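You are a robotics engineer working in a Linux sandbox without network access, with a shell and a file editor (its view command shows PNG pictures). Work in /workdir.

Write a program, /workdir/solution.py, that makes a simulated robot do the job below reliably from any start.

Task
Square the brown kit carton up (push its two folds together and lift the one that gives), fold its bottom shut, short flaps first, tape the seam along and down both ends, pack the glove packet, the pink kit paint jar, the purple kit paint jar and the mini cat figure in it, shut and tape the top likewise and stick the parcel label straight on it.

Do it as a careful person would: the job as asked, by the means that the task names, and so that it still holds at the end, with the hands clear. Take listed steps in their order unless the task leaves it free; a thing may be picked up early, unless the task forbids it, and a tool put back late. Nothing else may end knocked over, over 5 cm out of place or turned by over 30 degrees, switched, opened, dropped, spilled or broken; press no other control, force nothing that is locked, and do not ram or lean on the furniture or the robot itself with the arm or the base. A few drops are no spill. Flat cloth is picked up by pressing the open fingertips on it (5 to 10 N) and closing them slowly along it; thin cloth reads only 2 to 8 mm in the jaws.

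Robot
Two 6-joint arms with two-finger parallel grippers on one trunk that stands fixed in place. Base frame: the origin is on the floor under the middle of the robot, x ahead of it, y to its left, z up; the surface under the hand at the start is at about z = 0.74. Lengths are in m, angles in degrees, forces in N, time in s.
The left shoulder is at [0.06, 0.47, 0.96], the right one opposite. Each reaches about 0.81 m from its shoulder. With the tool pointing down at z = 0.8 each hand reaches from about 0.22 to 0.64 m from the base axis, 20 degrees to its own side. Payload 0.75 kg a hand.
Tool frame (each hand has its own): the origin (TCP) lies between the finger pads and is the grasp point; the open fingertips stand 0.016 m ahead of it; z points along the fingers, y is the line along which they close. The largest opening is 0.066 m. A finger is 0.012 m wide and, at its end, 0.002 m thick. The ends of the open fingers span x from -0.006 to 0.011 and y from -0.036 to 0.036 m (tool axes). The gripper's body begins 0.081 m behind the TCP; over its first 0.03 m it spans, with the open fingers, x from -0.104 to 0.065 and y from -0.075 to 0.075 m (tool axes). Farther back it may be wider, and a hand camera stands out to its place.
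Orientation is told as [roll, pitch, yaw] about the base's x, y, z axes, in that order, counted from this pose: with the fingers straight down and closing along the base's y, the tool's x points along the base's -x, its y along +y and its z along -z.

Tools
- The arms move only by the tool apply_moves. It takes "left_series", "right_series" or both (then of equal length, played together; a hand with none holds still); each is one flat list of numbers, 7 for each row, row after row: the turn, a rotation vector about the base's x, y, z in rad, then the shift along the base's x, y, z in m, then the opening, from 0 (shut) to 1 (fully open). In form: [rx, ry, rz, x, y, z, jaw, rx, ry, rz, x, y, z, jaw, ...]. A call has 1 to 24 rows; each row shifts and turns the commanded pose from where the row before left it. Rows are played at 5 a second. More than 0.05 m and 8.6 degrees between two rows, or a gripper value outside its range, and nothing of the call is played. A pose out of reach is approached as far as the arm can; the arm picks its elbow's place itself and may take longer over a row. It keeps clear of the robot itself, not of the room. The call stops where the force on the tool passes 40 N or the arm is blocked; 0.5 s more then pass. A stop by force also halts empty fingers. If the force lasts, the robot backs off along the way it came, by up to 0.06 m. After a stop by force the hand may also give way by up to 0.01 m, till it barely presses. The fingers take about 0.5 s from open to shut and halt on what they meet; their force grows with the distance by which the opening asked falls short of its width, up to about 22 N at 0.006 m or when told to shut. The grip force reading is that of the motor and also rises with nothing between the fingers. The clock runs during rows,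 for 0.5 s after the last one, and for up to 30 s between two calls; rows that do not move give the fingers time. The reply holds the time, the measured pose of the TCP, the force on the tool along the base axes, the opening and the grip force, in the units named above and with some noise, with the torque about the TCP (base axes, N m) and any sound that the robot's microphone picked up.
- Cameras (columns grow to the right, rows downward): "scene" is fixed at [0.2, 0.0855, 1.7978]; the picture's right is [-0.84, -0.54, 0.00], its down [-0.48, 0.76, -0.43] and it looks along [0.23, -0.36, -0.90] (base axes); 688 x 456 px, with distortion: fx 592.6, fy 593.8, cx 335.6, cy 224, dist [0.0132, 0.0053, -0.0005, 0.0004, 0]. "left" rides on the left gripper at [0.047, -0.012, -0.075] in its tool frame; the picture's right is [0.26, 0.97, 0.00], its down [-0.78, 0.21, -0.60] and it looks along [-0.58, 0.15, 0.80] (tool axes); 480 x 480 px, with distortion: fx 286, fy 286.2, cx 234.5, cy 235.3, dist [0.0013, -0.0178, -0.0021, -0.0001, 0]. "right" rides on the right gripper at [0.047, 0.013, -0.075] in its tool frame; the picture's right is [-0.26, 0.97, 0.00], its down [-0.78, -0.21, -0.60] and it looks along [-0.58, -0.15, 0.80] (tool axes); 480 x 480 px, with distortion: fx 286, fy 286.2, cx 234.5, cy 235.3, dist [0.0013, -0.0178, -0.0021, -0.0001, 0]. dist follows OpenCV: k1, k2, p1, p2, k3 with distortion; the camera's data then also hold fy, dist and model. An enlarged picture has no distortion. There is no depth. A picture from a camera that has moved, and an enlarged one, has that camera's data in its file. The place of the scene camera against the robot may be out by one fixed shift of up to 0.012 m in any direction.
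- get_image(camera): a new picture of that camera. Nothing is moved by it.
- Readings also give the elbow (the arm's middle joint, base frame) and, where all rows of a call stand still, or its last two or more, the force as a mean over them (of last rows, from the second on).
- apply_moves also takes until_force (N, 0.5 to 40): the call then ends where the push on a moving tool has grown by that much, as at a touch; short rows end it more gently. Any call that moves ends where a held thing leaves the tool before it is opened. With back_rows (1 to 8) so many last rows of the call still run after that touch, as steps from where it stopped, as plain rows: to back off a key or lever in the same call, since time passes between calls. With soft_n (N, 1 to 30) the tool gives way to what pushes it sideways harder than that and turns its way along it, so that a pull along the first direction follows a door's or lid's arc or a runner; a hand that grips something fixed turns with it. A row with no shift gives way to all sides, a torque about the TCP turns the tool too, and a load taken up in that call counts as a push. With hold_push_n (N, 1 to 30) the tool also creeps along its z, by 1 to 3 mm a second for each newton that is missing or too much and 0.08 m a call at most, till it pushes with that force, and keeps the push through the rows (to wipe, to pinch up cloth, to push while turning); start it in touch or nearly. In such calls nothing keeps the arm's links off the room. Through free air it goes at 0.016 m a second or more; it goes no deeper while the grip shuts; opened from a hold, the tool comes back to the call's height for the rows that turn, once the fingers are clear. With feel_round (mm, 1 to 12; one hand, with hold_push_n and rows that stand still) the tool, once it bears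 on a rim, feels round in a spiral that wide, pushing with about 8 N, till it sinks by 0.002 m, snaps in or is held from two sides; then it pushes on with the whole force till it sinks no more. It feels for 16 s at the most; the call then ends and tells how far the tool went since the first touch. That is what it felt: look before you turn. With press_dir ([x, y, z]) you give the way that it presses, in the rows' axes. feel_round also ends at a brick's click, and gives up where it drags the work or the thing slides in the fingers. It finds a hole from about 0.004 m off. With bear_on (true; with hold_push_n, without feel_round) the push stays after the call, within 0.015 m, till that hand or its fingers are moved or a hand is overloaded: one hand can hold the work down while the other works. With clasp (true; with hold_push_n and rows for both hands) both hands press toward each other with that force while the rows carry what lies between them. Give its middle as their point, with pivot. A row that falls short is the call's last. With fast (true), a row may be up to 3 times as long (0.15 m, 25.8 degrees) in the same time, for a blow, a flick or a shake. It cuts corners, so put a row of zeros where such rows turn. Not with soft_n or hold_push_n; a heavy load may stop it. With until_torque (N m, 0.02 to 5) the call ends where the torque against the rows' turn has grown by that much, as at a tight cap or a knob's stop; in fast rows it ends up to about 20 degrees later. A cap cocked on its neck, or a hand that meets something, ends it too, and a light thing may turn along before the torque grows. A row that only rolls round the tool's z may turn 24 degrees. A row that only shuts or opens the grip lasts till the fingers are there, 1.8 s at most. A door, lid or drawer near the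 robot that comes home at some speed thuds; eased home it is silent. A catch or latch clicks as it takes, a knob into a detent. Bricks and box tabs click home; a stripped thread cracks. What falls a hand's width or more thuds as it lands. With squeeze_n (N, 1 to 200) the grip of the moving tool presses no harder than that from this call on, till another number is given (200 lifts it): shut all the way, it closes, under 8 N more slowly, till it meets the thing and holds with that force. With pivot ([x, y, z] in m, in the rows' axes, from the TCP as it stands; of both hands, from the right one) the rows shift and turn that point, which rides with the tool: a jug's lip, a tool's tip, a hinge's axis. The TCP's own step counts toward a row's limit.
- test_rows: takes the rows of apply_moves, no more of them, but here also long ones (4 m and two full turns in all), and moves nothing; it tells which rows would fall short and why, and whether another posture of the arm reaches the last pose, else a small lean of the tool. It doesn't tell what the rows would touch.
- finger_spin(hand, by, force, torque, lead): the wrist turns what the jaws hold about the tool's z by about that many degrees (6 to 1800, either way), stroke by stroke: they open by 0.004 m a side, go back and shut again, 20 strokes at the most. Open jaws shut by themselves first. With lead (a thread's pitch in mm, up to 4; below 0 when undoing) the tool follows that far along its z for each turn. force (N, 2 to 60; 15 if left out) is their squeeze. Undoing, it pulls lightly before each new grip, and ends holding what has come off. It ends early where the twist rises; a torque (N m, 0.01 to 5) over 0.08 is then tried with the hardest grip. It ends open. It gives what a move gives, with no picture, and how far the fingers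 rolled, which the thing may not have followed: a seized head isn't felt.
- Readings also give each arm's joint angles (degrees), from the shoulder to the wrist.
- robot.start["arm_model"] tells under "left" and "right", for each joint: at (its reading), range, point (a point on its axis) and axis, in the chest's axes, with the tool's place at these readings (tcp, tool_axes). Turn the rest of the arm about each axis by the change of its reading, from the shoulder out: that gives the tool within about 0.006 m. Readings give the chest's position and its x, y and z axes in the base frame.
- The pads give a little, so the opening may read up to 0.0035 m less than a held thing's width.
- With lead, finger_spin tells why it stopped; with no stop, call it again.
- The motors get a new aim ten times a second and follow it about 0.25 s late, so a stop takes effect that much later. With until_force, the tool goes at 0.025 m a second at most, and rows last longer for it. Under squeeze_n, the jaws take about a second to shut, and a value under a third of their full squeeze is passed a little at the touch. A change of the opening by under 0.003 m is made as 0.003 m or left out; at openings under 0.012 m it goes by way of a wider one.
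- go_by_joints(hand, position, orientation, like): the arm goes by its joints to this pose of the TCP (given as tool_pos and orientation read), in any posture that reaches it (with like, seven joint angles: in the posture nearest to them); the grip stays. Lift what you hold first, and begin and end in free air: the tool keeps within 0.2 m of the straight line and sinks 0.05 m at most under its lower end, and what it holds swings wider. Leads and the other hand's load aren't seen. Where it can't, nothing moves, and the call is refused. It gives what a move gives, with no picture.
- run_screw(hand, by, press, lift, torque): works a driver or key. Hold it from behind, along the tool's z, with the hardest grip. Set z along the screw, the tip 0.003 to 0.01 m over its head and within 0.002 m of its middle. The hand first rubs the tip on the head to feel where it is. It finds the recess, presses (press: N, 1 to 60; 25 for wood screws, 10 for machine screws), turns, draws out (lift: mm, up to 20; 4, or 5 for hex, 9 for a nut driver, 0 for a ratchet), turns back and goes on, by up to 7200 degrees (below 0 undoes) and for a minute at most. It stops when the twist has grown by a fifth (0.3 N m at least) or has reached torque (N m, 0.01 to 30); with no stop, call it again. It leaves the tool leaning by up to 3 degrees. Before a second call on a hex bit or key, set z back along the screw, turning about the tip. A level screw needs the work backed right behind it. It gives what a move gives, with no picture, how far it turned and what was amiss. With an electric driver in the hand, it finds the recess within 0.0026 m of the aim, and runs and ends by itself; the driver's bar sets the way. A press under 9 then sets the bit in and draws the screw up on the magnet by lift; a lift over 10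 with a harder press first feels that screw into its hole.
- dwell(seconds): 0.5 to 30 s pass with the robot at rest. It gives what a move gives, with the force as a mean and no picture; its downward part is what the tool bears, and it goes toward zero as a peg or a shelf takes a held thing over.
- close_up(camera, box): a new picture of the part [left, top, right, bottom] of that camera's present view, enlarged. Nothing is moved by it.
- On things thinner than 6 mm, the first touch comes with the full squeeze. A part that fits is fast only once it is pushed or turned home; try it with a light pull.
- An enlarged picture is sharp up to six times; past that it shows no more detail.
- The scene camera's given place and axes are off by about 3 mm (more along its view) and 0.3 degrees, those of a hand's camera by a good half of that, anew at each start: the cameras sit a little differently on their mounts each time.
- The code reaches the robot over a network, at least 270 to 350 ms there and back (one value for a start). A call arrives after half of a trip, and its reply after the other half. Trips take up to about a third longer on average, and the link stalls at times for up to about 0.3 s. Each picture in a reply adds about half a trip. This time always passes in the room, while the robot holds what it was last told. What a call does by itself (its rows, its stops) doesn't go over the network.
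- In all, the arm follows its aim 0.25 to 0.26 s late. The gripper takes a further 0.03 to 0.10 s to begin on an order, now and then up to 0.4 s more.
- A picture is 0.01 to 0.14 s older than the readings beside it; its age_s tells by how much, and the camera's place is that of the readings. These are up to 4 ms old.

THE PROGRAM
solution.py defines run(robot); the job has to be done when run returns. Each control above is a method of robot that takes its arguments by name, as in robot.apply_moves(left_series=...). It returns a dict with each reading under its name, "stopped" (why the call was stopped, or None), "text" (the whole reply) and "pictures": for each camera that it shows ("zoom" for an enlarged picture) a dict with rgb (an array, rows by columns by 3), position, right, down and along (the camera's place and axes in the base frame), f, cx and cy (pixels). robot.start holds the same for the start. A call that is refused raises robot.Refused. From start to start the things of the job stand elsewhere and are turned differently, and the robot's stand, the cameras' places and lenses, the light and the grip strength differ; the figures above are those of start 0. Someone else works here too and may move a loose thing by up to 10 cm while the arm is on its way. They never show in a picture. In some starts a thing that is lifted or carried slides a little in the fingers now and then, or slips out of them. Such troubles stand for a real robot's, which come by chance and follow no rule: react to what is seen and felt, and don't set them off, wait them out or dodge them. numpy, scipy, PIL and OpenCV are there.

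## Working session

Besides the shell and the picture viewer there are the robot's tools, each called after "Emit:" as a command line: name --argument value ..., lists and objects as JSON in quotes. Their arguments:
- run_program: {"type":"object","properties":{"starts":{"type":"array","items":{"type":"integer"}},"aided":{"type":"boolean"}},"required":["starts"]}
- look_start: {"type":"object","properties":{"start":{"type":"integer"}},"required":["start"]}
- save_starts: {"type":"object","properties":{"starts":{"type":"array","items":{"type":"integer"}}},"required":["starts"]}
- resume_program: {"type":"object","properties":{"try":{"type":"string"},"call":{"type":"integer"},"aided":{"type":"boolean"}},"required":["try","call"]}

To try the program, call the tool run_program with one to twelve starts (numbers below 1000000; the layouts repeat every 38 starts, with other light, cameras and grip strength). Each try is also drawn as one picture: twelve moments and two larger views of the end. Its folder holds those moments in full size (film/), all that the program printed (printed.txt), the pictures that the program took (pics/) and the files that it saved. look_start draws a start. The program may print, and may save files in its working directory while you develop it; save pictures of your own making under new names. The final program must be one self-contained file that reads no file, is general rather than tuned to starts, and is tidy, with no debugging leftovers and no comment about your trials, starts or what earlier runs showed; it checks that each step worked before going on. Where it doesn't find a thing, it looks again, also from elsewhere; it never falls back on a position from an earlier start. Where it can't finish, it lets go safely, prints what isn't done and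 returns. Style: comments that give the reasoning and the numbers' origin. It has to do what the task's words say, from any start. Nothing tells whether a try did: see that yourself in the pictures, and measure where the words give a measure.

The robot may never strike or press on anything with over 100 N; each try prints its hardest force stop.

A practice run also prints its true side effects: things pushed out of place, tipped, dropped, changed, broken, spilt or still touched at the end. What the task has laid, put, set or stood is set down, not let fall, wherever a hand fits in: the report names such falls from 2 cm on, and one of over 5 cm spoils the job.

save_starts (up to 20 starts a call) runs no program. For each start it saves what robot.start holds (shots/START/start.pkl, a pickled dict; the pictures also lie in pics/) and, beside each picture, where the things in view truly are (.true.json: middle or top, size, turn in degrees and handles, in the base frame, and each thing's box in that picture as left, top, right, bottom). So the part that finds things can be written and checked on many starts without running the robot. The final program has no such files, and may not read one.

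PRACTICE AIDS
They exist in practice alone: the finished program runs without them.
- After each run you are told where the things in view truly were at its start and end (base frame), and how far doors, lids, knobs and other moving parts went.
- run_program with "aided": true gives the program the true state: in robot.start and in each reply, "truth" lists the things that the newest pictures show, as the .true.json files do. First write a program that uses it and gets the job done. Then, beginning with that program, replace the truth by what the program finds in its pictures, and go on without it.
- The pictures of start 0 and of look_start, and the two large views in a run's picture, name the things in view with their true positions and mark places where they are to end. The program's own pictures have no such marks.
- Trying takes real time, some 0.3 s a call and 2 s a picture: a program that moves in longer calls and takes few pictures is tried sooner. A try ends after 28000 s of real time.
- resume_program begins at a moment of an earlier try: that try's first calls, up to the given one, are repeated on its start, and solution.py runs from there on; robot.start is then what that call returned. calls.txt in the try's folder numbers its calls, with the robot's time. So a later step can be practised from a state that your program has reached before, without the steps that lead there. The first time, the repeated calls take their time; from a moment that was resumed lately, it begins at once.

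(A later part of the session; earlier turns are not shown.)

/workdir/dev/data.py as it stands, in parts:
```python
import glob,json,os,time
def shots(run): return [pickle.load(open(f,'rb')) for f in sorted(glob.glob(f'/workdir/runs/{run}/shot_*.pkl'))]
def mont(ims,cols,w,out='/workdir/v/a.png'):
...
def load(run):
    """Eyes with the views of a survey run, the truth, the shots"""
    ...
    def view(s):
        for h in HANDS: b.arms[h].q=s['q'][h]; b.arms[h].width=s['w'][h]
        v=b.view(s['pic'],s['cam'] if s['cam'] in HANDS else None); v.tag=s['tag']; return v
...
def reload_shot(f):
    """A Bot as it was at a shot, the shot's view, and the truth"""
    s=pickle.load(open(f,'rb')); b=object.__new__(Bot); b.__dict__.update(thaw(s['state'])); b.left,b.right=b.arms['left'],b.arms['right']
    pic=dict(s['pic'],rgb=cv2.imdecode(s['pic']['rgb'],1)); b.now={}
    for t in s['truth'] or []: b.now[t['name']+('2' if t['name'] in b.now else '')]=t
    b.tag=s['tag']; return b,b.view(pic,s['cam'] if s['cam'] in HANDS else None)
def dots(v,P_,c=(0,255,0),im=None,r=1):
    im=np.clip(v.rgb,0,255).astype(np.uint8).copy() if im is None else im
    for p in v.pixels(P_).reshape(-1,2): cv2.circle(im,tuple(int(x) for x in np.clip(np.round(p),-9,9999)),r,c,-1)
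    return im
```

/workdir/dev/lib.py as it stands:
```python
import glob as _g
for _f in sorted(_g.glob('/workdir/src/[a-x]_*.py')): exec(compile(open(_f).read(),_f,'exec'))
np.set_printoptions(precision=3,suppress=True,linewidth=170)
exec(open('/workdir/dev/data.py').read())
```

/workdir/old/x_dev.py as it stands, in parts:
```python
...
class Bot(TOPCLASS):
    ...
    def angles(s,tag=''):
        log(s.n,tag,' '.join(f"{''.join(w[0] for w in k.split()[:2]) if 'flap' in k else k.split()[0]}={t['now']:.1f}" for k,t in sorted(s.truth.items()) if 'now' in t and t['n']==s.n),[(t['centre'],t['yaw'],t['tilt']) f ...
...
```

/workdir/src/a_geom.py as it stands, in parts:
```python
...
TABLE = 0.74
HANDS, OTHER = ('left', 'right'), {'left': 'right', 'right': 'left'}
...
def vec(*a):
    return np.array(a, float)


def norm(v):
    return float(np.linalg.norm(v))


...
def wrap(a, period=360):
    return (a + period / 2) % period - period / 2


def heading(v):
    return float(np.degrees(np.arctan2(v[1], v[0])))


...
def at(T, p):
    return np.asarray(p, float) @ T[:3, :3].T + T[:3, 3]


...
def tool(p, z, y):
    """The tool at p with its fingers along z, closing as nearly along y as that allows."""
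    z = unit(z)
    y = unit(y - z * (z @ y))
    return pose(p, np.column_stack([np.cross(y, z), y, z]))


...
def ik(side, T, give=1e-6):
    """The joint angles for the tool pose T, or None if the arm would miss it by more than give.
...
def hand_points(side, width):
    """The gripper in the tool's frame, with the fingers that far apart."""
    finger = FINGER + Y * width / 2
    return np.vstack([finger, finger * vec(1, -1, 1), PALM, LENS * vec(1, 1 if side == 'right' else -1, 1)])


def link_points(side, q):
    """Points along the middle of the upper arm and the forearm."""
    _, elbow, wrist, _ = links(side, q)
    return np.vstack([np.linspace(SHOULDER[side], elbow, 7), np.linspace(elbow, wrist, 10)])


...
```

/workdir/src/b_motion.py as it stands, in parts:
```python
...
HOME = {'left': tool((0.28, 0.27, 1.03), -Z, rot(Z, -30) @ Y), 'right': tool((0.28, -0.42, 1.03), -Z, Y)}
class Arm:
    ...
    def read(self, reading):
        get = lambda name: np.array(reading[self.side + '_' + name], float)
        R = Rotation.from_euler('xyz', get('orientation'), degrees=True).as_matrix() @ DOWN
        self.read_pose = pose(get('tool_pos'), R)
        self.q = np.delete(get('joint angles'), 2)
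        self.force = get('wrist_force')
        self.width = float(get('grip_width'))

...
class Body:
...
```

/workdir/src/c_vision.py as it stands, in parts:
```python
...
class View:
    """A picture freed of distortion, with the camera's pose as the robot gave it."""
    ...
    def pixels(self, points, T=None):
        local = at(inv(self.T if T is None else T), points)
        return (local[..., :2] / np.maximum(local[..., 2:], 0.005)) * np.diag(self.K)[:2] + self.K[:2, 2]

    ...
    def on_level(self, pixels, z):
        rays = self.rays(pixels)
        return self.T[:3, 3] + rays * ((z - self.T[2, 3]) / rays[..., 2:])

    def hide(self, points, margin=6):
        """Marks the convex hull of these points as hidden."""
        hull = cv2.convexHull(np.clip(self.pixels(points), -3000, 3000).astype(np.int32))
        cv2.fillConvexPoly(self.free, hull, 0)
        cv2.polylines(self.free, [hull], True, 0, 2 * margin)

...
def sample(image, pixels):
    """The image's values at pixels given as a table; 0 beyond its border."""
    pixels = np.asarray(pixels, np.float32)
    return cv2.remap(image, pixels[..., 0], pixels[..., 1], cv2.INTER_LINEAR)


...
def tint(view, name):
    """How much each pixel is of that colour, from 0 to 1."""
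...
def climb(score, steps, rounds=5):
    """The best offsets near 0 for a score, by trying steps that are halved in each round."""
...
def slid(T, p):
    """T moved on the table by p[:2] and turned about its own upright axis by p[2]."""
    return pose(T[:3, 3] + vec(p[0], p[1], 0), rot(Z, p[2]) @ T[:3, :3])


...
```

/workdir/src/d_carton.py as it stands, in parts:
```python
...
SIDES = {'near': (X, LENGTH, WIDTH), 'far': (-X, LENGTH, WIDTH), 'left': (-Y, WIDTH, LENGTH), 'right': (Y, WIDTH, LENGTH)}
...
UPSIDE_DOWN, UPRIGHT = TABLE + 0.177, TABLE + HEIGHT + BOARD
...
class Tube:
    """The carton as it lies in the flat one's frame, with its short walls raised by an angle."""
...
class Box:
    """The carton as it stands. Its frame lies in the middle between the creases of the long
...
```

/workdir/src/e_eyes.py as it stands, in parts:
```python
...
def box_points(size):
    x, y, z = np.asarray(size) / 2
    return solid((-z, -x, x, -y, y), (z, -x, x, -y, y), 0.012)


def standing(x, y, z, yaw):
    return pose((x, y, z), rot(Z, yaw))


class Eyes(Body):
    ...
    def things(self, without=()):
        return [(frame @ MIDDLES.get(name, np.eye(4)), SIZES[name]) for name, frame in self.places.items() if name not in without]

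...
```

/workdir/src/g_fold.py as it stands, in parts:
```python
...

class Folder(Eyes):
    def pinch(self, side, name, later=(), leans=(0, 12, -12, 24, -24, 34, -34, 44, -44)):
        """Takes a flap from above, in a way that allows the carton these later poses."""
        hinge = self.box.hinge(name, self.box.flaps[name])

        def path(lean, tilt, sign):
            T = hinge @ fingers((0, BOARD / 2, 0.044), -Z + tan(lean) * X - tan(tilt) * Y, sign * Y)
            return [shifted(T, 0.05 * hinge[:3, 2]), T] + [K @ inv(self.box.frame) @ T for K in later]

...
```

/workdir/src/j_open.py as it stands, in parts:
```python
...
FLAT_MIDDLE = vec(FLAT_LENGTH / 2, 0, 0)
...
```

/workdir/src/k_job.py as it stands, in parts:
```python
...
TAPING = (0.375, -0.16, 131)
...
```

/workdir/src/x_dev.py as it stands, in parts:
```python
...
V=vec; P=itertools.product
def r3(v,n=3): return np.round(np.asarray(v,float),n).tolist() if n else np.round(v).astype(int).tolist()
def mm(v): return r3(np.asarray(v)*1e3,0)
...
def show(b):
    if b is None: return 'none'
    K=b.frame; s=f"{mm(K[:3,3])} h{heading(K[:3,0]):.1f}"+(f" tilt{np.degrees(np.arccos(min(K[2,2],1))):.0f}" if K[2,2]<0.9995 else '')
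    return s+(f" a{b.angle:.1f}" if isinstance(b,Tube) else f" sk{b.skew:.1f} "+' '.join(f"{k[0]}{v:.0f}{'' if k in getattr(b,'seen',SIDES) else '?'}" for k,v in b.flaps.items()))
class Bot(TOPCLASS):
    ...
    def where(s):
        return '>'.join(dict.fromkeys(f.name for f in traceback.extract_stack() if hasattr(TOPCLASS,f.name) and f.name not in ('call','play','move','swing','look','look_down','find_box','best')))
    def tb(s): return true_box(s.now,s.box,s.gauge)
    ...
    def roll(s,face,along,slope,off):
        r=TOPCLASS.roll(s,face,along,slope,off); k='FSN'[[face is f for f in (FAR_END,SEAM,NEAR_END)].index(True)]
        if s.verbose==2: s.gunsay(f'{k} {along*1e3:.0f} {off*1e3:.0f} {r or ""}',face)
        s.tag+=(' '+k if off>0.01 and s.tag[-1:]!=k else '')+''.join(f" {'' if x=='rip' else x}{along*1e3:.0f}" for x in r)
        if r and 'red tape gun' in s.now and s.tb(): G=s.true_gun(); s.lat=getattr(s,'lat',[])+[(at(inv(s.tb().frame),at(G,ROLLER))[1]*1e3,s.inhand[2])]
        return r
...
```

```bash
cd /workdir; cat > src/f_sight.py <<'EOF'
# ---------------------------------------------------------------- seeing the carton
# The carton's model is fitted to the scene camera's picture: coarsely by the brown area that
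# it covers, and finely by the steps in colour along those of its edges that are in sight.

CORNERS = np.array(list(product((-0.5, 0.5), repeat=3)))
# Points on the eight long edges of a board, in shares of its size, and the axis they run along.
RIM_AXES, RIM = map(np.array, zip(*[(axis, np.roll((share, *ends), axis)) for axis in range(3) for ends in product((-0.5, 0.5), repeat=2)
                                    for share in np.linspace(-0.46, 0.46, 14)]))


def varied(box, p):
    """The carton slid by p[:3], and with p[3:] added to its angles."""
    if isinstance(box, Tube):
        return Tube(slid(box.frame, p), float(np.clip(box.angle + p[3], 2, 135)))
    other = Box(slid(box.frame, p), box.skew + p[3])
    other.flaps = {name: float(np.clip(angle + more, -100, 125 if name in ('near', 'far') else 90)) for (name, angle), more in zip(box.flaps.items(), p[4:])}
    return other


class Sight:
    def __init__(self, view, doubtful):
        self.view = view
        brown = tint(view, 'brown')
        # Glare on the tape, deep shade and what is packed leave holes in the brown.
        whole = ndimage.binary_fill_holes(cv2.morphologyEx((brown * doubtful > 0.4).astype(np.uint8), cv2.MORPH_CLOSE, np.ones((9, 9))))
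        cover = (np.maximum(brown, whole) - 0.5) * view.free
        self.cover = cv2.resize(np.where(cover > 0, cover * np.maximum(doubtful, whole), cover).astype(np.float32), None, fx=0.25, fy=0.25, interpolation=cv2.INTER_AREA)
        self.slopes = {}
        for blur in (1, 2.5):
            down, right = np.gradient(cv2.GaussianBlur(view.colours * vec(1, 1.5, 1.5), (0, 0), blur) * (1 + blur), axis=(0, 1))
            free = cv2.erode(view.free, np.ones((7, 7)))
            self.slopes[blur] = np.dstack([(right * right).sum(-1), 2 * (right * down).sum(-1), (down * down).sum(-1), free]).astype(np.float32)

    def area(self, parts):
        mask = np.zeros(self.cover.shape, np.uint8)
        for T, size in parts:
            hull = cv2.convexHull(np.round(4 * self.view.pixels(at(T, CORNERS * size)) - 6).astype(np.int32))
            cv2.fillConvexPoly(mask, hull, 1, shift=4)
        return (self.cover * mask).sum() / np.maximum(self.cover, 0).sum()

    def rims(self, parts):
        eye, points, ways = self.view.T[:3, 3], [], []
        for T, size in parts:
            long = np.asarray(size)[RIM_AXES] > 0.01
            points.append(at(T, RIM[long] * size))
            ways.append(T[:3, :3].T[RIM_AXES[long]] * np.asarray(size)[RIM_AXES[long], None] / 14)
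        points, ways = np.vstack(points), np.vstack(ways)
        seen = np.ones(len(points), bool)
        for T, size in parts:
            start = (points - T[:3, 3]) @ T[:3, :3]
            way = (eye - points) @ T[:3, :3] + 1e-9
            half = (np.asarray(size) / 2 - 0.0003) * np.sign(way)
            seen &= np.maximum(((-half - start) / way).max(1), 0) > ((half - start) / way).min(1)
        return points[seen], ways[seen]

    def edges(self, parts, blur):
        points, ways = self.rims(parts)
        here = self.view.pixels(points)
        along = self.view.pixels(points + ways) - here
        length = np.linalg.norm(along, axis=1) + 1e-9
        xx, xy, yy, free = sample(self.slopes[blur], here[None])[0].T
        x, y = along.T / length
        across = xx * y * y - xy * x * y + yy * x * x
        step = np.maximum(2 * across - (xx + yy) * 0.7, 0) ** 0.5
        return (length * free * (step / (step + 0.08) - 0.3)).sum() / self.view.scale

    def score(self, box, blur):
        parts = box.parts()
        return self.area(parts) * 3 + (self.edges(parts, blur) if blur else 0)

    def fit(self, box):
        count = 1 if isinstance(box, Tube) else 5
        steps = np.r_[0.004, 0.004, 2, 2, [6] * (count - 1)]
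        box = varied(box, np.r_[climb(lambda p: self.score(varied(box, np.r_[p, np.zeros(count)]), 0), (0.016, 0.016, 6), 3), np.zeros(count)])
        for blur in (2.5, 2.5, 1):
            for change in np.eye(count + 3)[3 + (count > 1):]:
                box = max((varied(box, change * more) for more in range(-90, 91, 5)), key=lambda other: self.score(other, blur))
            box = varied(box, climb(lambda p: self.score(varied(box, p), blur), steps * blur / 2.5, 3))
        return self.score(box, 1), box


class Watcher(Eyes):
    def sight(self, view):
        hidden = View.__new__(View)
        hidden.__dict__.update(view.__dict__, free=np.zeros_like(view.free))
        table = view.on_level(np.dstack(np.meshgrid(*map(np.arange, view.free.shape[::-1]))), TABLE)
        hidden.free[(table[..., 0] > self.front + 0.008) & (table[..., 1] < self.left_edge)] = 1
        for T, size in self.things():
            hidden.hide(at(T, CORNERS * size), 3)
        return Sight(view, hidden.free)
EOF
sed -i 's/^class Folder(Eyes)/class Folder(Watcher)/' src/g_fold.py
cat > /tmp/b1.py <<'EOF'
exec(open('/workdir/dev/lib.py').read())
L=pickle.load(open('/workdir/dev/boxshots.pkl','rb'))
from collections import Counter
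print(Counter(t for f,t in L))
sel=[L[i] for i in (3,20,41,60,77,95,110,130,150)]
ims=[]
for f,t in sel:
    b,v=reload_shot(f); T=b.tb(); t0=time.time(); s=b.sight(v); sc,r=s.fit(b.box)
    print(f[-28:],t[-25:],f'{time.time()-t0:.1f}s {sc:.2f}\n  ',show(r),'\n  ',show(T), v.rgb.shape)
    ims.append(dots(v,s.rims(r.parts())[0]))
mont(ims,3,500)
EOF
OMP_NUM_THREADS=1 python3 /tmp/b1.py
```

```text
Counter({'square_up': 71, 'shut_bottom': 42, 'seal': 23, '': 9, 'fill>shift_box': 4, 'shut_top': 4, 'flip': 3, 'swivel': 2, 'fill': 2})
uns/082_start1/shot_0204.pkl square_up 0.3s 3.65
   [529, -58, 740] h-113.8 a2.0 
   [529, -56, 738] h-113.7 a2.0 (452, 688, 3)
ns/082_start35/shot_0190.pkl shut_bottom 1.7s 3.93
   [355, -110, 917] h86.2 sk-7.9 n117 f90 l7 r86 
   [346, -119, 917] h86.2 sk-9.7 n1 f1 l-0 r0 (452, 688, 3)
uns/082_start7/shot_0209.pkl square_up 0.2s 4.49
   [524, -86, 740] h-108.2 a7.0 
   [526, -84, 740] h-108.2 a2.0 (452, 688, 3)
uns/088_start1/shot_0423.pkl  1.4s 3.36
   [393, -125, 917] h136.7 sk1.4 n96 f89 l66 r89 
   [391, -129, 917] h137.5 sk2.6 n91 f95 l90 r90 (452, 688, 3)
uns/098_start7/shot_0647.pkl seal 1.4s 4.55
   [384, -154, 845] h130.7 sk-2.3 n78 f105 l90 r43 
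   [383, -155, 844] h130.7 sk-2.0 n92 f90 l47 r44 (452, 688, 3)
uns/103_start0/shot_0301.pkl square_up 0.2s 4.57
   [478, -71, 740] h-112.6 a5.1 
   [479, -70, 739] h-112.6 a2.0 (452, 688, 3)
ns/103_start12/shot_0171.pkl square_up 0.2s 4.52
   [542, -61, 740] h-108.7 a88.0 
   [541, -64, 740] h-108.7 a89.6 (452, 688, 3)
uns/103_start5/shot_0101.pkl square_up 0.2s 4.30
   [501, -33, 740] h-101.0 a2.0 
   [497, -32, 738] h-100.1 a2.0 (452, 688, 3)
uns/103_start8/shot_0407.pkl seal 1.5s 4.28
   [394, -150, 917] h136.0 sk2.7 n-17 f110 l88 r87 
   [395, -147, 917] h135.1 sk2.4 n95 f95 l90 r90 (452, 688, 3)
```

View /workdir/v/a.png

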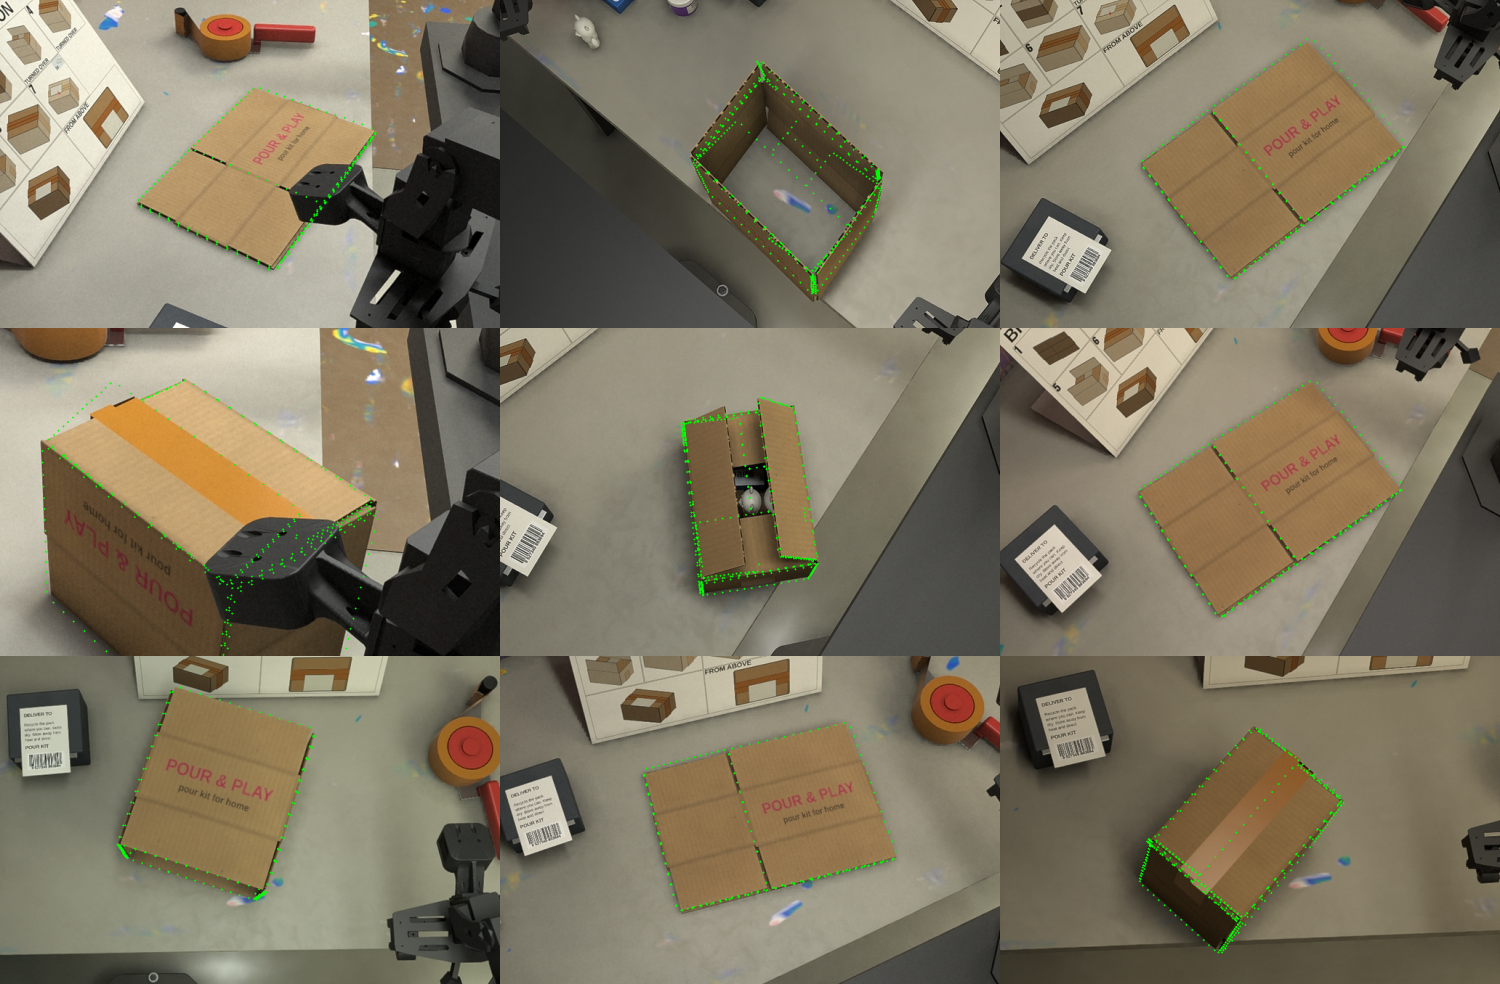

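```bash
cd /workdir; cat > src/f_sight.py <<'EOF'
# ---------------------------------------------------------------- seeing the carton
# The carton's model is fitted to the scene camera's picture: coarsely by the brown area that
# it covers, and finely by the steps in colour along those of its edges that are in sight.

CORNERS = np.array(list(product((-0.5, 0.5), repeat=3)))
# Points along the twelve edges of a box, in shares of its size.
RIMS = np.array([[np.roll((share, *ends), axis) for share in np.linspace(-0.5, 0.5, 13)]
                 for axis in range(3) for ends in product((-0.5, 0.5), repeat=2)])


def varied(box, p):
    """The carton slid by p[:3], and with p[3:] added to its angles."""
    if isinstance(box, Tube):
        return Tube(slid(box.frame, p), float(np.clip(box.angle + p[3], 2, 135)))
    other = Box(slid(box.frame, p), box.skew + p[3])
    other.flaps = {name: float(np.clip(angle + more, -100, 110 if name in ('near', 'far') else 90)) for (name, angle), more in zip(box.flaps.items(), p[4:])}
    return other


class Sight:
    def __init__(self, view, plain):
        self.view = view
        brown = tint(view, 'brown')
        # Glare on the tape, deep shade and what is packed leave holes in the brown.
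        whole = ndimage.binary_fill_holes(cv2.morphologyEx((brown * plain > 0.4).astype(np.uint8), cv2.MORPH_CLOSE, np.ones((9, 9))))
        cover = (brown - 0.5) * view.free
        cover = np.where(cover > 0, cover * plain, cover * (1 - 0.8 * whole))
        self.cover = cv2.resize(cover.astype(np.float32), None, fx=0.25, fy=0.25, interpolation=cv2.INTER_AREA)
        down, right = np.gradient(cv2.GaussianBlur(view.colours * vec(1, 1.5, 1.5), (0, 0), 0.7), axis=(0, 1))
        step = np.sqrt((down ** 2 + right ** 2).sum(-1))
        self.steps = ((step ** 2 / (step ** 2 + S0 ** 2) - BASE) * cv2.erode(view.free, np.ones((7, 7)))).astype(np.float32)

    def area(self, parts):
        mask = np.zeros(self.cover.shape, np.uint8)
        for T, size in parts:
            hull = cv2.convexHull(np.round(4 * self.view.pixels(at(T, CORNERS * size)) - 6).astype(np.int32))
            cv2.fillConvexPoly(mask, hull, 1, shift=4)
        return (self.cover * mask).sum() / np.maximum(self.cover, 0).sum()

    def lines(self, parts):
        """The pieces of the boards' edges that no board hides, as pairs of pixels."""
        points = np.vstack([at(T, RIMS[np.repeat(size, 4) > 0.01] * size) for T, size in parts])
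        seen = np.ones(points.shape[:2], bool)
        for T, size in parts:
            start, way = (points - T[:3, 3]) @ T[:3, :3], (self.view.T[:3, 3] - points) @ T[:3, :3] + 1e-9
            half = (np.asarray(size) / 2 - 0.0003) * np.sign(way)
            seen &= np.maximum(((-half - start) / way).max(-1), 0) > ((half - start) / way).min(-1)
        change = np.diff(np.pad(seen, ((0, 0), (1, 1))).astype(int))
        pixels = self.view.pixels(points)
        return np.stack([pixels[change[:, :-1] > 0], pixels[change[:, 1:] < 0]], 1)

    def edges(self, parts, width):
        # The lines are drawn, so that edges that fall together count only once.
        mask = cv2.polylines(np.zeros(self.steps.shape, np.uint8), list(np.round(16 * self.lines(parts)).astype(np.int32)), False, 255, width, cv2.LINE_AA, 4)
        return cv2.multiply(self.steps, mask, dtype=cv2.CV_32F).sum() / 255 / self.view.scale / 3

    def score(self, box, width):
        parts = box.parts()
        return self.area(parts) * AREA + (self.edges(parts, width) if width else 0)

    def fit(self, box):
        count, first = (1 if isinstance(box, Tube) else 5), box
        steps = np.r_[0.003, 0.003, 1.5, 2, [4] * (count - 1)]
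        box = varied(box, np.r_[climb(lambda p: self.score(varied(box, np.r_[p, np.zeros(count)]), 0), (0.016, 0.016, 6), 3), np.zeros(count)])
        def score(other):
            return self.score(other, WIDE) - (0 if count == 1 else sum(PRIOR * min(abs(other.flaps[k] - first.flaps[k]), 25) / 25 for k in SIDES))
        for scale in (1, 0.5):
            box = varied(box, climb(lambda p: score(varied(box, p)), steps * scale, 2))
            for change in np.eye(count + 3)[3 + (count > 1):]:
                box = max((varied(box, change * more) for more in range(-92, 93, 4)), key=score)
        box = varied(box, climb(lambda p: score(varied(box, p)), steps / 3, 3))
        return self.score(box, WIDE), box


S0, BASE, AREA, WIDE, PRIOR = 0.04, 0.25, 2, 2, 0.04


class Watcher(Eyes):
    def sight(self, view):
        hidden = View.__new__(View)
        hidden.__dict__.update(view.__dict__, free=np.zeros_like(view.free))
        table = view.on_level(np.dstack(np.meshgrid(*map(np.arange, view.free.shape[::-1]))), TABLE)
        hidden.free[(table[..., 0] > self.front + 0.008) & (table[..., 1] < self.left_edge)] = 1
        for T, size in self.things():
            hidden.hide(at(T, CORNERS * size), 3)
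        return Sight(view, hidden.free)
EOF
cat > /tmp/b2.py <<'EOF'
exec(open('/workdir/dev/lib.py').read())
from multiprocessing import Pool
L=pickle.load(open('/workdir/dev/boxshots.pkl','rb'))
for a in sys.argv[2:]: exec(a)
def one(ft):
    f,t=ft; b,v=reload_shot(f); T=b.tb()
    if T is None or max(norm(b.arms[h].goal-HOME[h]) for h in HANDS)>0.01: return None
    if type(T).__name__!=sys.argv[1]: return None
    t0=time.time(); s=b.sight(v); sc,r=s.fit(b.box); m=FLAT_MIDDLE if isinstance(T,Tube) else 0*X
    e=[*((at(r.frame,m)-at(T.frame,m))[:2]*1e3),wrap(heading(r.frame[:3,0])-heading(T.frame[:3,0]))]+([r.angle-T.angle] if isinstance(T,Tube) else [r.skew-T.skew]+[r.flaps[k]-T.flaps[k] for k in SIDES])
    return f,t,sc,s.area(r.parts()),V(*e),show(T),show(b.box),time.time()-t0
R=[r for r in Pool(2).map(one,L) if r]
E=np.array([r[4] for r in R]); st=np.array([int(r[0].split('start')[1].split('/')[0]) for r in R])
print(len(R),'time',np.mean([r[-1] for r in R]),'rms',np.sqrt((E**2).mean(0)),'median abs',np.median(np.abs(E),0),'area',np.percentile([r[3] for r in R],[0,10,50]))
for k in sorted(set(st)): print(k,(st==k).sum(),r3(np.median(E[st==k],0)[:4],1),r3(E[st==k].std(0)[:4],1))
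for r in R:
    e=r[4]
    if norm(e[:2])>5 or abs(e[2])>1.8 or np.abs(e[3:]).max()>12: print(r[0][-24:-4],r[1],f'{r[2]:.2f} {r[3]:.2f}',r3(e,0),r[5][r[5].find('h'):])
EOF
OMP_NUM_THREADS=1 python3 /tmp/b2.py Box;OMP_NUM_THREADS=1 python3 /tmp/b2.py Tube
```

```text
87 time 2.8886317713507292 rms [17.442 14.97  12.494  3.848 27.229 17.058 19.214 11.636] median abs [0.637 0.826 0.185 0.367 2.    1.133 0.986 0.719] area [0.063 0.64  0.911]
1 15 [1.1, 2.4, -0.5, -1.0] [38.6, 29.9, 19.0, 7.9]
4 6 [0.8, 0.9, -0.3, -0.1] [0.6, 1.8, 0.1, 0.4]
5 8 [0.5, -0.2, -0.1, 0.0] [4.0, 7.6, 0.3, 4.3]
6 5 [-0.0, 0.1, -0.0, 0.1] [0.6, 0.4, 0.2, 0.1]
7 25 [0.1, -0.4, 0.0, -0.2] [0.5, 3.4, 0.2, 0.5]
8 13 [0.3, -1.6, 0.2, 0.1] [1.9, 1.2, 0.2, 1.6]
12 4 [-0.3, -0.1, 0.1, -0.1] [0.8, 1.1, 0.3, 0.4]
20 3 [4.6, 1.0, -0.5, -1.4] [16.4, 13.2, 42.0, 3.3]
35 8 [1.5, 0.6, -0.2, -0.4] [1.7, 9.2, 0.2, 2.4]
082_start1/shot_0371 shut_bottom 1.09 0.41 [-24, 94, 41, 28, 95, 54, 18, 0] h79.0 sk-7.9 n1 f1 l0 r0
082_start1/shot_0402 shut_bottom 1.55 0.50 [2, 9, 1, 2, 6, 95, -2, 1] h79.8 sk-7.7 n1 f1 l1 r-1
082_start1/shot_0429 seal 2.53 0.68 [9, -4, 0, -8, 2, 3, -10, 2] h150.4 sk4.4 n-4 f-2 l38 r47
82_start20/shot_0243 shut_bottom 4.08 0.88 [5, 1, 0, -1, 1, -1, 5, -7] h100.0 tilt2 sk3.4 n-0 f1 l-1 r0
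82_start20/shot_0280 shut_bottom 2.35 0.90 [-30, 28, -89, -8, -11, 0, 85, 78] h-144.4 tilt90 sk9.1 n-1 f1? l-1 r-1
82_start35/shot_0245 seal 2.62 0.97 [3, 28, 0, -7, 4, 1, 89, 64] h179.4 tilt28 sk8.0 n1 f5 l1 r-1
082_start4/shot_0207 shut_bottom 3.45 0.80 [0, 1, 0, 0, 1, 108, 0, 0] h89.6 sk-7.4 n1 f1 l-1 r-0
082_start5/shot_0344 shut_bottom 2.00 0.29 [12, -23, 0, 13, 0, 25, 4, -1] h113.4 sk-10.6 n0 f1 l-1 r-1
083_start1/shot_0209 shut_bottom 0.14 0.06 [-122, 74, -38, -3, -2, -1, 1, 0] h95.7 sk2.6 n99 f1 l-1 r0
083_start1/shot_0239 shut_bottom 1.95 0.73 [-1, 6, 3, 3, 9, 0, -2, 1] h99.1 tilt2 sk2.6 n90 f96 l-0 r-1
086_start1/shot_0265  2.43 0.78 [5, -2, 0, -2, 0, 0, 4, 2] h137.2 sk2.6 n90 f95 l50 r53
088_start1/shot_0422  2.39 0.85 [5, 0, -1, -4, -1, 0, -1, -16] h137.5 sk2.6 n91 f95 l90 r90
088_start1/shot_0423  2.29 0.95 [0, 5, 0, -1, 0, 0, -22, -5] h137.5 sk2.6 n91 f95 l90 r90
096_start7/shot_0454 flip 3.44 0.84 [2, -12, 1, 2, 108, 3, 90, 10] h176.3 sk-2.0 n1 f-0 l0 r-1
096_start7/shot_0471 fill 2.86 0.73 [1, -14, 0, 0, 109, 1, -13, 29] h179.0 sk-2.0 n1 f-0 l-43 r-61
096_start7/shot_0488 fill>shift_box 3.61 0.58 [1, -1, 0, 0, 111, 1, 1, -2] h95.2 sk-2.0 n-1 f0 l-43 r-61
096_start7/shot_0578 fill>shift_box 3.84 0.85 [0, -1, 0, 0, 54, 1, 0, -1] h130.4 sk-2.0 n-1 f-1 l-42 r-61
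096_start7/shot_0621 shut_top 4.09 0.93 [0, 0, 0, 0, 21, 3, 0, 0] h134.0 sk-2.0 n34 f90 l-43 r-61
103_start1/shot_0380 shut_bottom 0.65 0.31 [-98, 49, -49, -2, 6, -1, 15, 0] h93.8 sk2.6 n94 f1 l-1 r0
103_start1/shot_0411 shut_bottom 2.12 0.69 [5, 2, -1, 2, 4, 7, 2, 1] h97.6 sk2.6 n91 f95 l-1 r-1
103_start1/shot_0438 seal 2.34 0.78 [5, -3, -1, -5, 0, 3, -3, 1] h129.6 sk2.5 n90 f94 l50 r53
03_start12/shot_0238 shut_bottom 4.20 0.91 [0, -1, 0, 0, -10, -21, 2, -2] h97.6 sk2.6 n96 f97 l-1 r-1
03_start12/shot_0264 seal 3.99 0.96 [-1, 0, 0, 0, -18, -9, -1, 1] h124.7 sk2.6 n96 f95 l22 r8
103_start4/shot_0256 shut_bottom 4.07 0.92 [1, 2, 0, -1, 16, -2, 1, -1] h97.0 sk2.6 n84 f1 l-1 r0
103_start6/shot_0198 seal 4.20 0.93 [0, 0, 0, 0, -49, 0, 0, 1] h128.6 sk2.6 n95 f97 l19 r1
103_start8/shot_0255 shut_bottom 3.81 0.85 [5, -2, 1, 1, 4, 1, 7, -6] h94.8 sk2.7 n106 f1 l-2 r0
103_start8/shot_0312 seal 3.34 0.91 [4, -5, 0, 6, 0, 8, 0, -3] h134.5 sk2.1 n96 f95 l51 r53
103_start8/shot_0435 flip 3.26 0.75 [1, -2, 0, 0, -1, 3, 85, 2] h176.9 sk-2.4 n1 f1 l-0 r0
103_start8/shot_0464 fill>shift_box 3.20 0.57 [-1, -3, 0, 1, 109, 2, -13, 0] h90.9 sk-2.4 n1 f1 l-60 r-59
71 time 0.6944481251944958 rms [10.094 13.061  1.535 17.906] median abs [0.514 1.162 0.398 0.   ] area [0.617 0.895 0.953]
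0 12 [1.1, 0.0, -0.9, 0.0] [0.6, 0.8, 0.6, 0.1]
1 16 [-0.6, -1.0, 0.2, 0.0] [11.0, 5.4, 1.1, 1.1]
2 3 [-0.5, -0.1, 0.9, 0.0] [3.4, 28.6, 1.2, 47.7]
4 4 [-0.2, 1.8, -0.2, -1.0] [17.8, 13.2, 0.5, 14.9]
5 7 [-0.4, 1.2, 0.1, 0.0] [3.0, 10.1, 0.6, 4.2]
6 2 [0.1, 2.0, 0.3, -0.3] [0.3, 0.8, 0.5, 0.3]
7 12 [0.1, 0.6, -0.1, 0.0] [6.5, 2.4, 0.4, 14.5]
8 4 [0.0, 1.0, -0.2, 0.2] [0.2, 0.6, 0.9, 0.6]
12 3 [-0.1, 1.8, 0.1, 0.0] [0.3, 1.8, 0.3, 0.8]
20 3 [-1.1, -2.7, -0.2, 0.2] [26.5, 37.6, 5.1, 45.1]
35 5 [0.0, -1.2, 0.3, 0.0] [0.5, 14.0, 0.2, 5.4]
082_start1/shot_0253 square_up 1.69 0.70 [-42, 20, 1, 0] h-115.9 a2.0
82_start20/shot_0152 square_up 1.30 0.69 [-54, -71, -11, 92] h-104.0 a2.0
82_start20/shot_0205 square_up 2.94 0.93 [5, 17, 0, -7] h-104.6 a91.4
82_start35/shot_0155 square_up 2.97 0.92 [1, 24, 0, -10] h-90.2 a91.5
082_start4/shot_0143 square_up 3.14 0.95 [15, 25, 0, -11] h-119.2 a91.4
082_start5/shot_0276 square_up 3.31 0.87 [7, 28, 0, -11] h-104.9 a91.5
082_start7/shot_0319 square_up 1.74 0.81 [-23, -8, 0, 52] h-108.9 a2.0
083_start1/shot_0166 square_up 2.88 0.93 [-3, -3, -2, 2] h-112.2 a89.8
103_start1/shot_0281 square_up 1.97 0.81 [-22, 7, 2, 0] h-113.1 a2.0
103_start1/shot_0332 square_up 2.79 0.97 [-6, -5, -2, 4] h-113.5 a79.5
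103_start2/shot_0162 square_up 1.62 0.62 [-8, -61, 3, 101] h-74.4 a13.8
03_start35/shot_0117 square_up 3.08 0.94 [0, -19, 0, 7] h-90.4 a80.7
103_start4/shot_0135 square_up 1.73 0.81 [-34, -11, -1, 28] h-121.1 a2.0
103_start5/shot_0151 square_up 3.28 0.96 [-2, -7, 0, 4] h-101.4 a82.9
```

```bash
cd /workdir; cat > /tmp/b3.py <<'EOF'
exec(open('/workdir/dev/lib.py').read())
ims=[]
for a in sys.argv[1:]:
    f='/workdir/runs/'+a.replace('/','/shot_')+'.pkl'
    b,v=reload_shot(f); T=b.tb(); s=b.sight(v); sc,r=s.fit(b.box); T.frame=standing(*T.frame[:2,3],r.frame[2,3],heading(T.frame[:3,0]))
    print(a,f'fit {sc:.2f} {s.area(r.parts()):.2f} true {s.score(T,WIDE):.2f} {s.area(T.parts()):.2f} | prior',show(b.box),'| true',show(T))
    im=np.clip(v.rgb,0,255).astype(np.uint8); cv2.polylines(im,list(np.round(s.lines(r.parts())).astype(np.int32)),False,(0,255,0),1)
    ims+=[im,cv2.resize(128+250*s.cover,v.free.shape[::-1]),60+250*s.steps]
mont(ims,3,440)
EOF
OMP_NUM_THREADS=1 python3 /tmp/b3.py 103_start1/0380 103_start1/0281 096_start7/0454 103_start35/0117
```

```text
103_start1/0380 fit 0.65 0.31 true -1.66 -1.16 | prior [335, -84, 917] h92.0 sk0.0 n100 f0 l0 r0 | true [323, -81, 917] h93.8 sk2.6 n94 f1 l-1 r0
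103_start1/0281 fit 1.97 0.81 true 2.53 0.93 | prior [537, -47, 740] h-112.3 a88.0 | true [538, -41, 740] h-113.1 a2.0
096_start7/0454 fit 3.44 0.84 true 2.78 0.27 | prior [390, -156, 845] h178.0 sk0.0 n0 f0 l0 r0 | true [399, -155, 845] h176.3 sk-2.0 n1 f-0 l0 r-1
103_start35/0117 fit 3.08 0.94 true 3.25 0.96 | prior [500, 6, 740] h-88.8 a88.0 | true [503, 7, 740] h-90.4 a80.7
```

View /workdir/v/a.png

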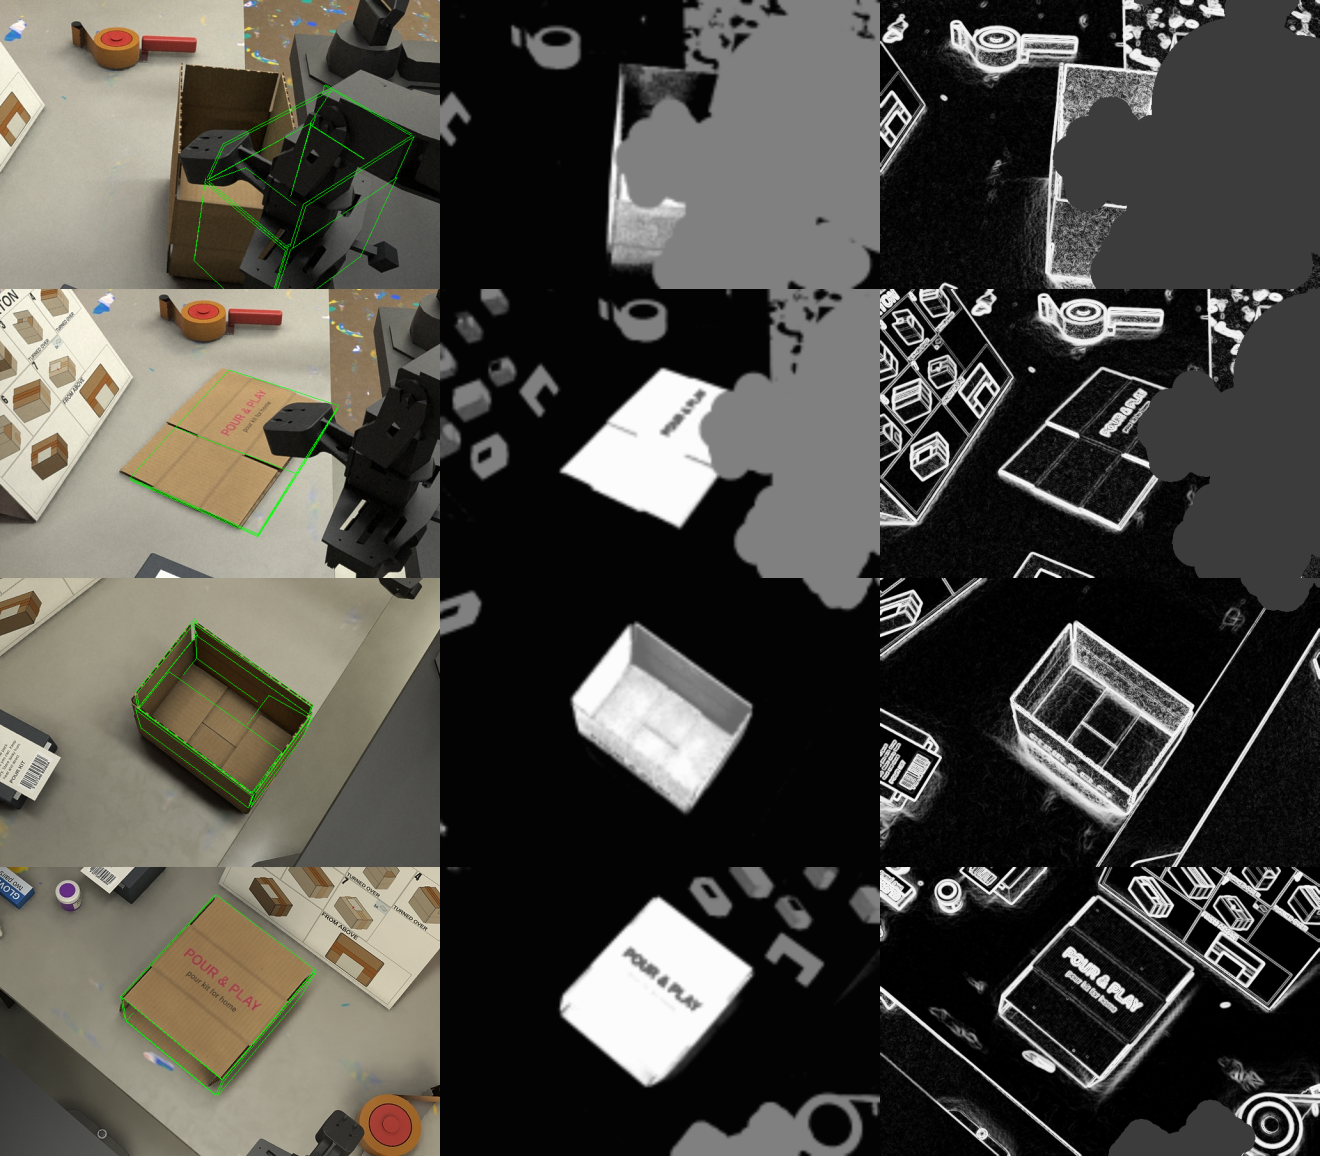

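```bash
cd /workdir; cat > /tmp/b4.py <<'EOF'
exec(open('/workdir/dev/lib.py').read())
C=[]
for k in range(38):
    st=pickle.load(open(f'/workdir/shots/{k}/start.pkl','rb')); p=st['pictures']['scene']; C.append([*p['position'],p['f']])
    print(k,mm(p['position']),round(p['f']),end='; ')
C=np.array(C); print(C.min(0),C.max(0))
# which homes hide the carton?
b=Body(type('R',(),dict(start=st)))
def hidden(side,T,eye,pts):
    q=ik(side,T)
    if q is None: return None
    A=np.vstack([at(T,hand_points(side,0.04)[::3])]); B=np.vstack([link_points(side,q)])
    m=9
    for S,r in ((A,0.012),(B,0.05)):
        d=pts-eye; d/=np.linalg.norm(d,axis=1,keepdims=True); s=S-eye; along=s@d.T; perp=np.sqrt(np.maximum((s*s).sum(1)[:,None]-along**2,0)); m=min(m,(perp-r).min())
    return m
boxes={'tap':standing(*TAPING[:2],UPSIDE_DOWN,131),'S':standing(0.335,-0.07,UPSIDE_DOWN,92),'P':standing(.315,-.035,UPRIGHT,90)}
for name,K in boxes.items():
    pts=at(K,np.vstack([box_points((.23,.16,.25))-0.05*Z])[::9])
    for side in HANDS: print(name,side,[round(hidden(side,HOME[side],c[:3],pts)*100) for c in C])
for side,T in (('left',tool((0.2,0.62,1.1),-Z,Y)),('left',tool((0.30,0.50,1.05),-Z,Y)),('left',tool((0.30,0.42,1.03),-Z,Y)),('right',tool((0.28,-0.52,1.03),-Z,Y))):
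    print(side,T[:3,3],ik(side,T),[min(round(hidden(side,T,c[:3],at(K,np.vstack([box_points((.23,.16,.25))-0.05*Z])[::9]))*100) for K in boxes.values()) for c in C])
EOF
python3 /tmp/b4.py
```

```text
0 [200, 86, 1798] 593; 1 [385, 568, 1455] 490; 2 [286, 188, 1789] 426; 3 [190, 93, 1729] 509; 4 [107, -166, 2111] 616; 5 [211, 64, 1756] 570; 6 [135, 140, 1846] 549; 7 [248, 116, 1963] 616; 8 [-76, 147, 2267] 616; 9 [190, 84, 1752] 487; 10 [288, 51, 1734] 514; 11 [60, -90, 1709] 542; 12 [267, -141, 1799] 545; 13 [319, -54, 1764] 464; 14 [275, -716, 1544] 616; 15 [285, 62, 1801] 438; 16 [261, 22, 1767] 529; 17 [231, -387, 1729] 553; 18 [265, -343, 1790] 616; 19 [286, 100, 1754] 491; 20 [227, -346, 1772] 616; 21 [-41, 585, 1757] 599; 22 [124, 214, 2116] 616; 23 [88, -14, 2100] 616; 24 [286, -192, 1757] 513; 25 [200, 153, 1824] 495; 26 [196, 32, 1797] 487; 27 [240, -114, 1803] 555; 28 [63, 14, 2109] 616; 29 [98, -37, 1827] 542; 30 [-149, 362, 1921] 616; 31 [165, 23, 1784] 476; 32 [233, -904, 1395] 616; 33 [43, -96, 1775] 570; 34 [-82, -13, 2099] 616; 35 [146, -349, 2085] 616; 36 [250, -155, 1798] 464; 37 [60, -175, 1801] 611; [ -0.149  -0.904   1.395 426.   ] [  0.385   0.585   2.267 616.5  ]
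tap left [17, -1, 13, 16, 23, 17, 15, 17, 16, 16, 18, 22, 24, 22, 21, 18, 19, 27, 26, 16, 26, 1, 14, 20, 25, 14, 18, 23, 19, 21, 10, 19, 16, 22, 20, 25, 24, 24]
tap right [11, 10, 12, 11, 7, 11, 11, 11, 9, 11, 11, 8, 8, 10, -5, 11, 11, 1, 4, 12, 3, 13, 11, 8, 8, 11, 10, 8, 8, 9, 12, 10, -1, 7, 7, 3, 8, 6]
S left [12, -1, 8, 12, 16, 13, 10, 11, 11, 12, 13, 16, 16, 15, 13, 13, 14, 18, 18, 12, 18, -2, 9, 14, 17, 10, 14, 16, 14, 15, 4, 14, 9, 16, 14, 17, 17, 17]
S right [18, 12, 19, 18, 15, 18, 18, 18, 17, 18, 18, 16, 15, 17, -4, 18, 18, 7, 9, 18, 9, 16, 18, 16, 14, 18, 18, 16, 17, 17, 19, 17, -1, 16, 16, 10, 15, 15]
P left [10, -1, 6, 9, 14, 10, 8, 9, 8, 10, 11, 14, 15, 13, 17, 10, 11, 18, 18, 9, 18, -3, 6, 12, 16, 7, 11, 14, 11, 13, 3, 11, 15, 14, 11, 17, 15, 15]
P right [23, 21, 24, 23, 18, 22, 23, 22, 22, 23, 22, 20, 18, 20, -5, 22, 22, 8, 10, 23, 10, 24, 23, 20, 16, 23, 22, 19, 21, 21, 25, 22, -1, 20, 20, 12, 18, 17]
left [0.2  0.62 1.1 ] [-46.975 -28.608 109.421  -0.     99.187 -46.975] [34, 14, 33, 33, 38, 35, 30, 34, 27, 34, 37, 37, 37, 38, 24, 37, 37, 35, 36, 36, 36, 4, 28, 35, 37, 31, 36, 38, 34, 36, 15, 35, 19, 37, 33, 37, 37, 38]
left [0.3  0.5  1.05] [ -7.125 -22.229 114.216  -0.     88.013  -7.125] [33, 2, 28, 33, 37, 34, 31, 32, 31, 33, 34, 37, 37, 36, 24, 34, 35, 35, 36, 32, 36, 6, 29, 35, 37, 30, 34, 37, 34, 36, 20, 35, 19, 37, 35, 37, 37, 38]
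left [0.3  0.42 1.03] [ 11.768 -21.326 117.311  -0.     84.015  11.768] [25, -1, 21, 25, 29, 26, 23, 24, 24, 25, 26, 29, 29, 28, 22, 26, 27, 31, 31, 24, 31, 5, 21, 27, 30, 22, 26, 29, 26, 28, 17, 27, 15, 29, 27, 30, 29, 30]
right [ 0.28 -0.52  1.03] [-12.804 -25.146 120.322   0.     84.824 -12.804] [20, 14, 20, 20, 16, 20, 20, 20, 18, 20, 20, 17, 17, 19, -4, 20, 19, 11, 13, 20, 12, 20, 20, 18, 17, 20, 19, 17, 18, 18, 20, 19, -5, 17, 17, 13, 17, 16]
```

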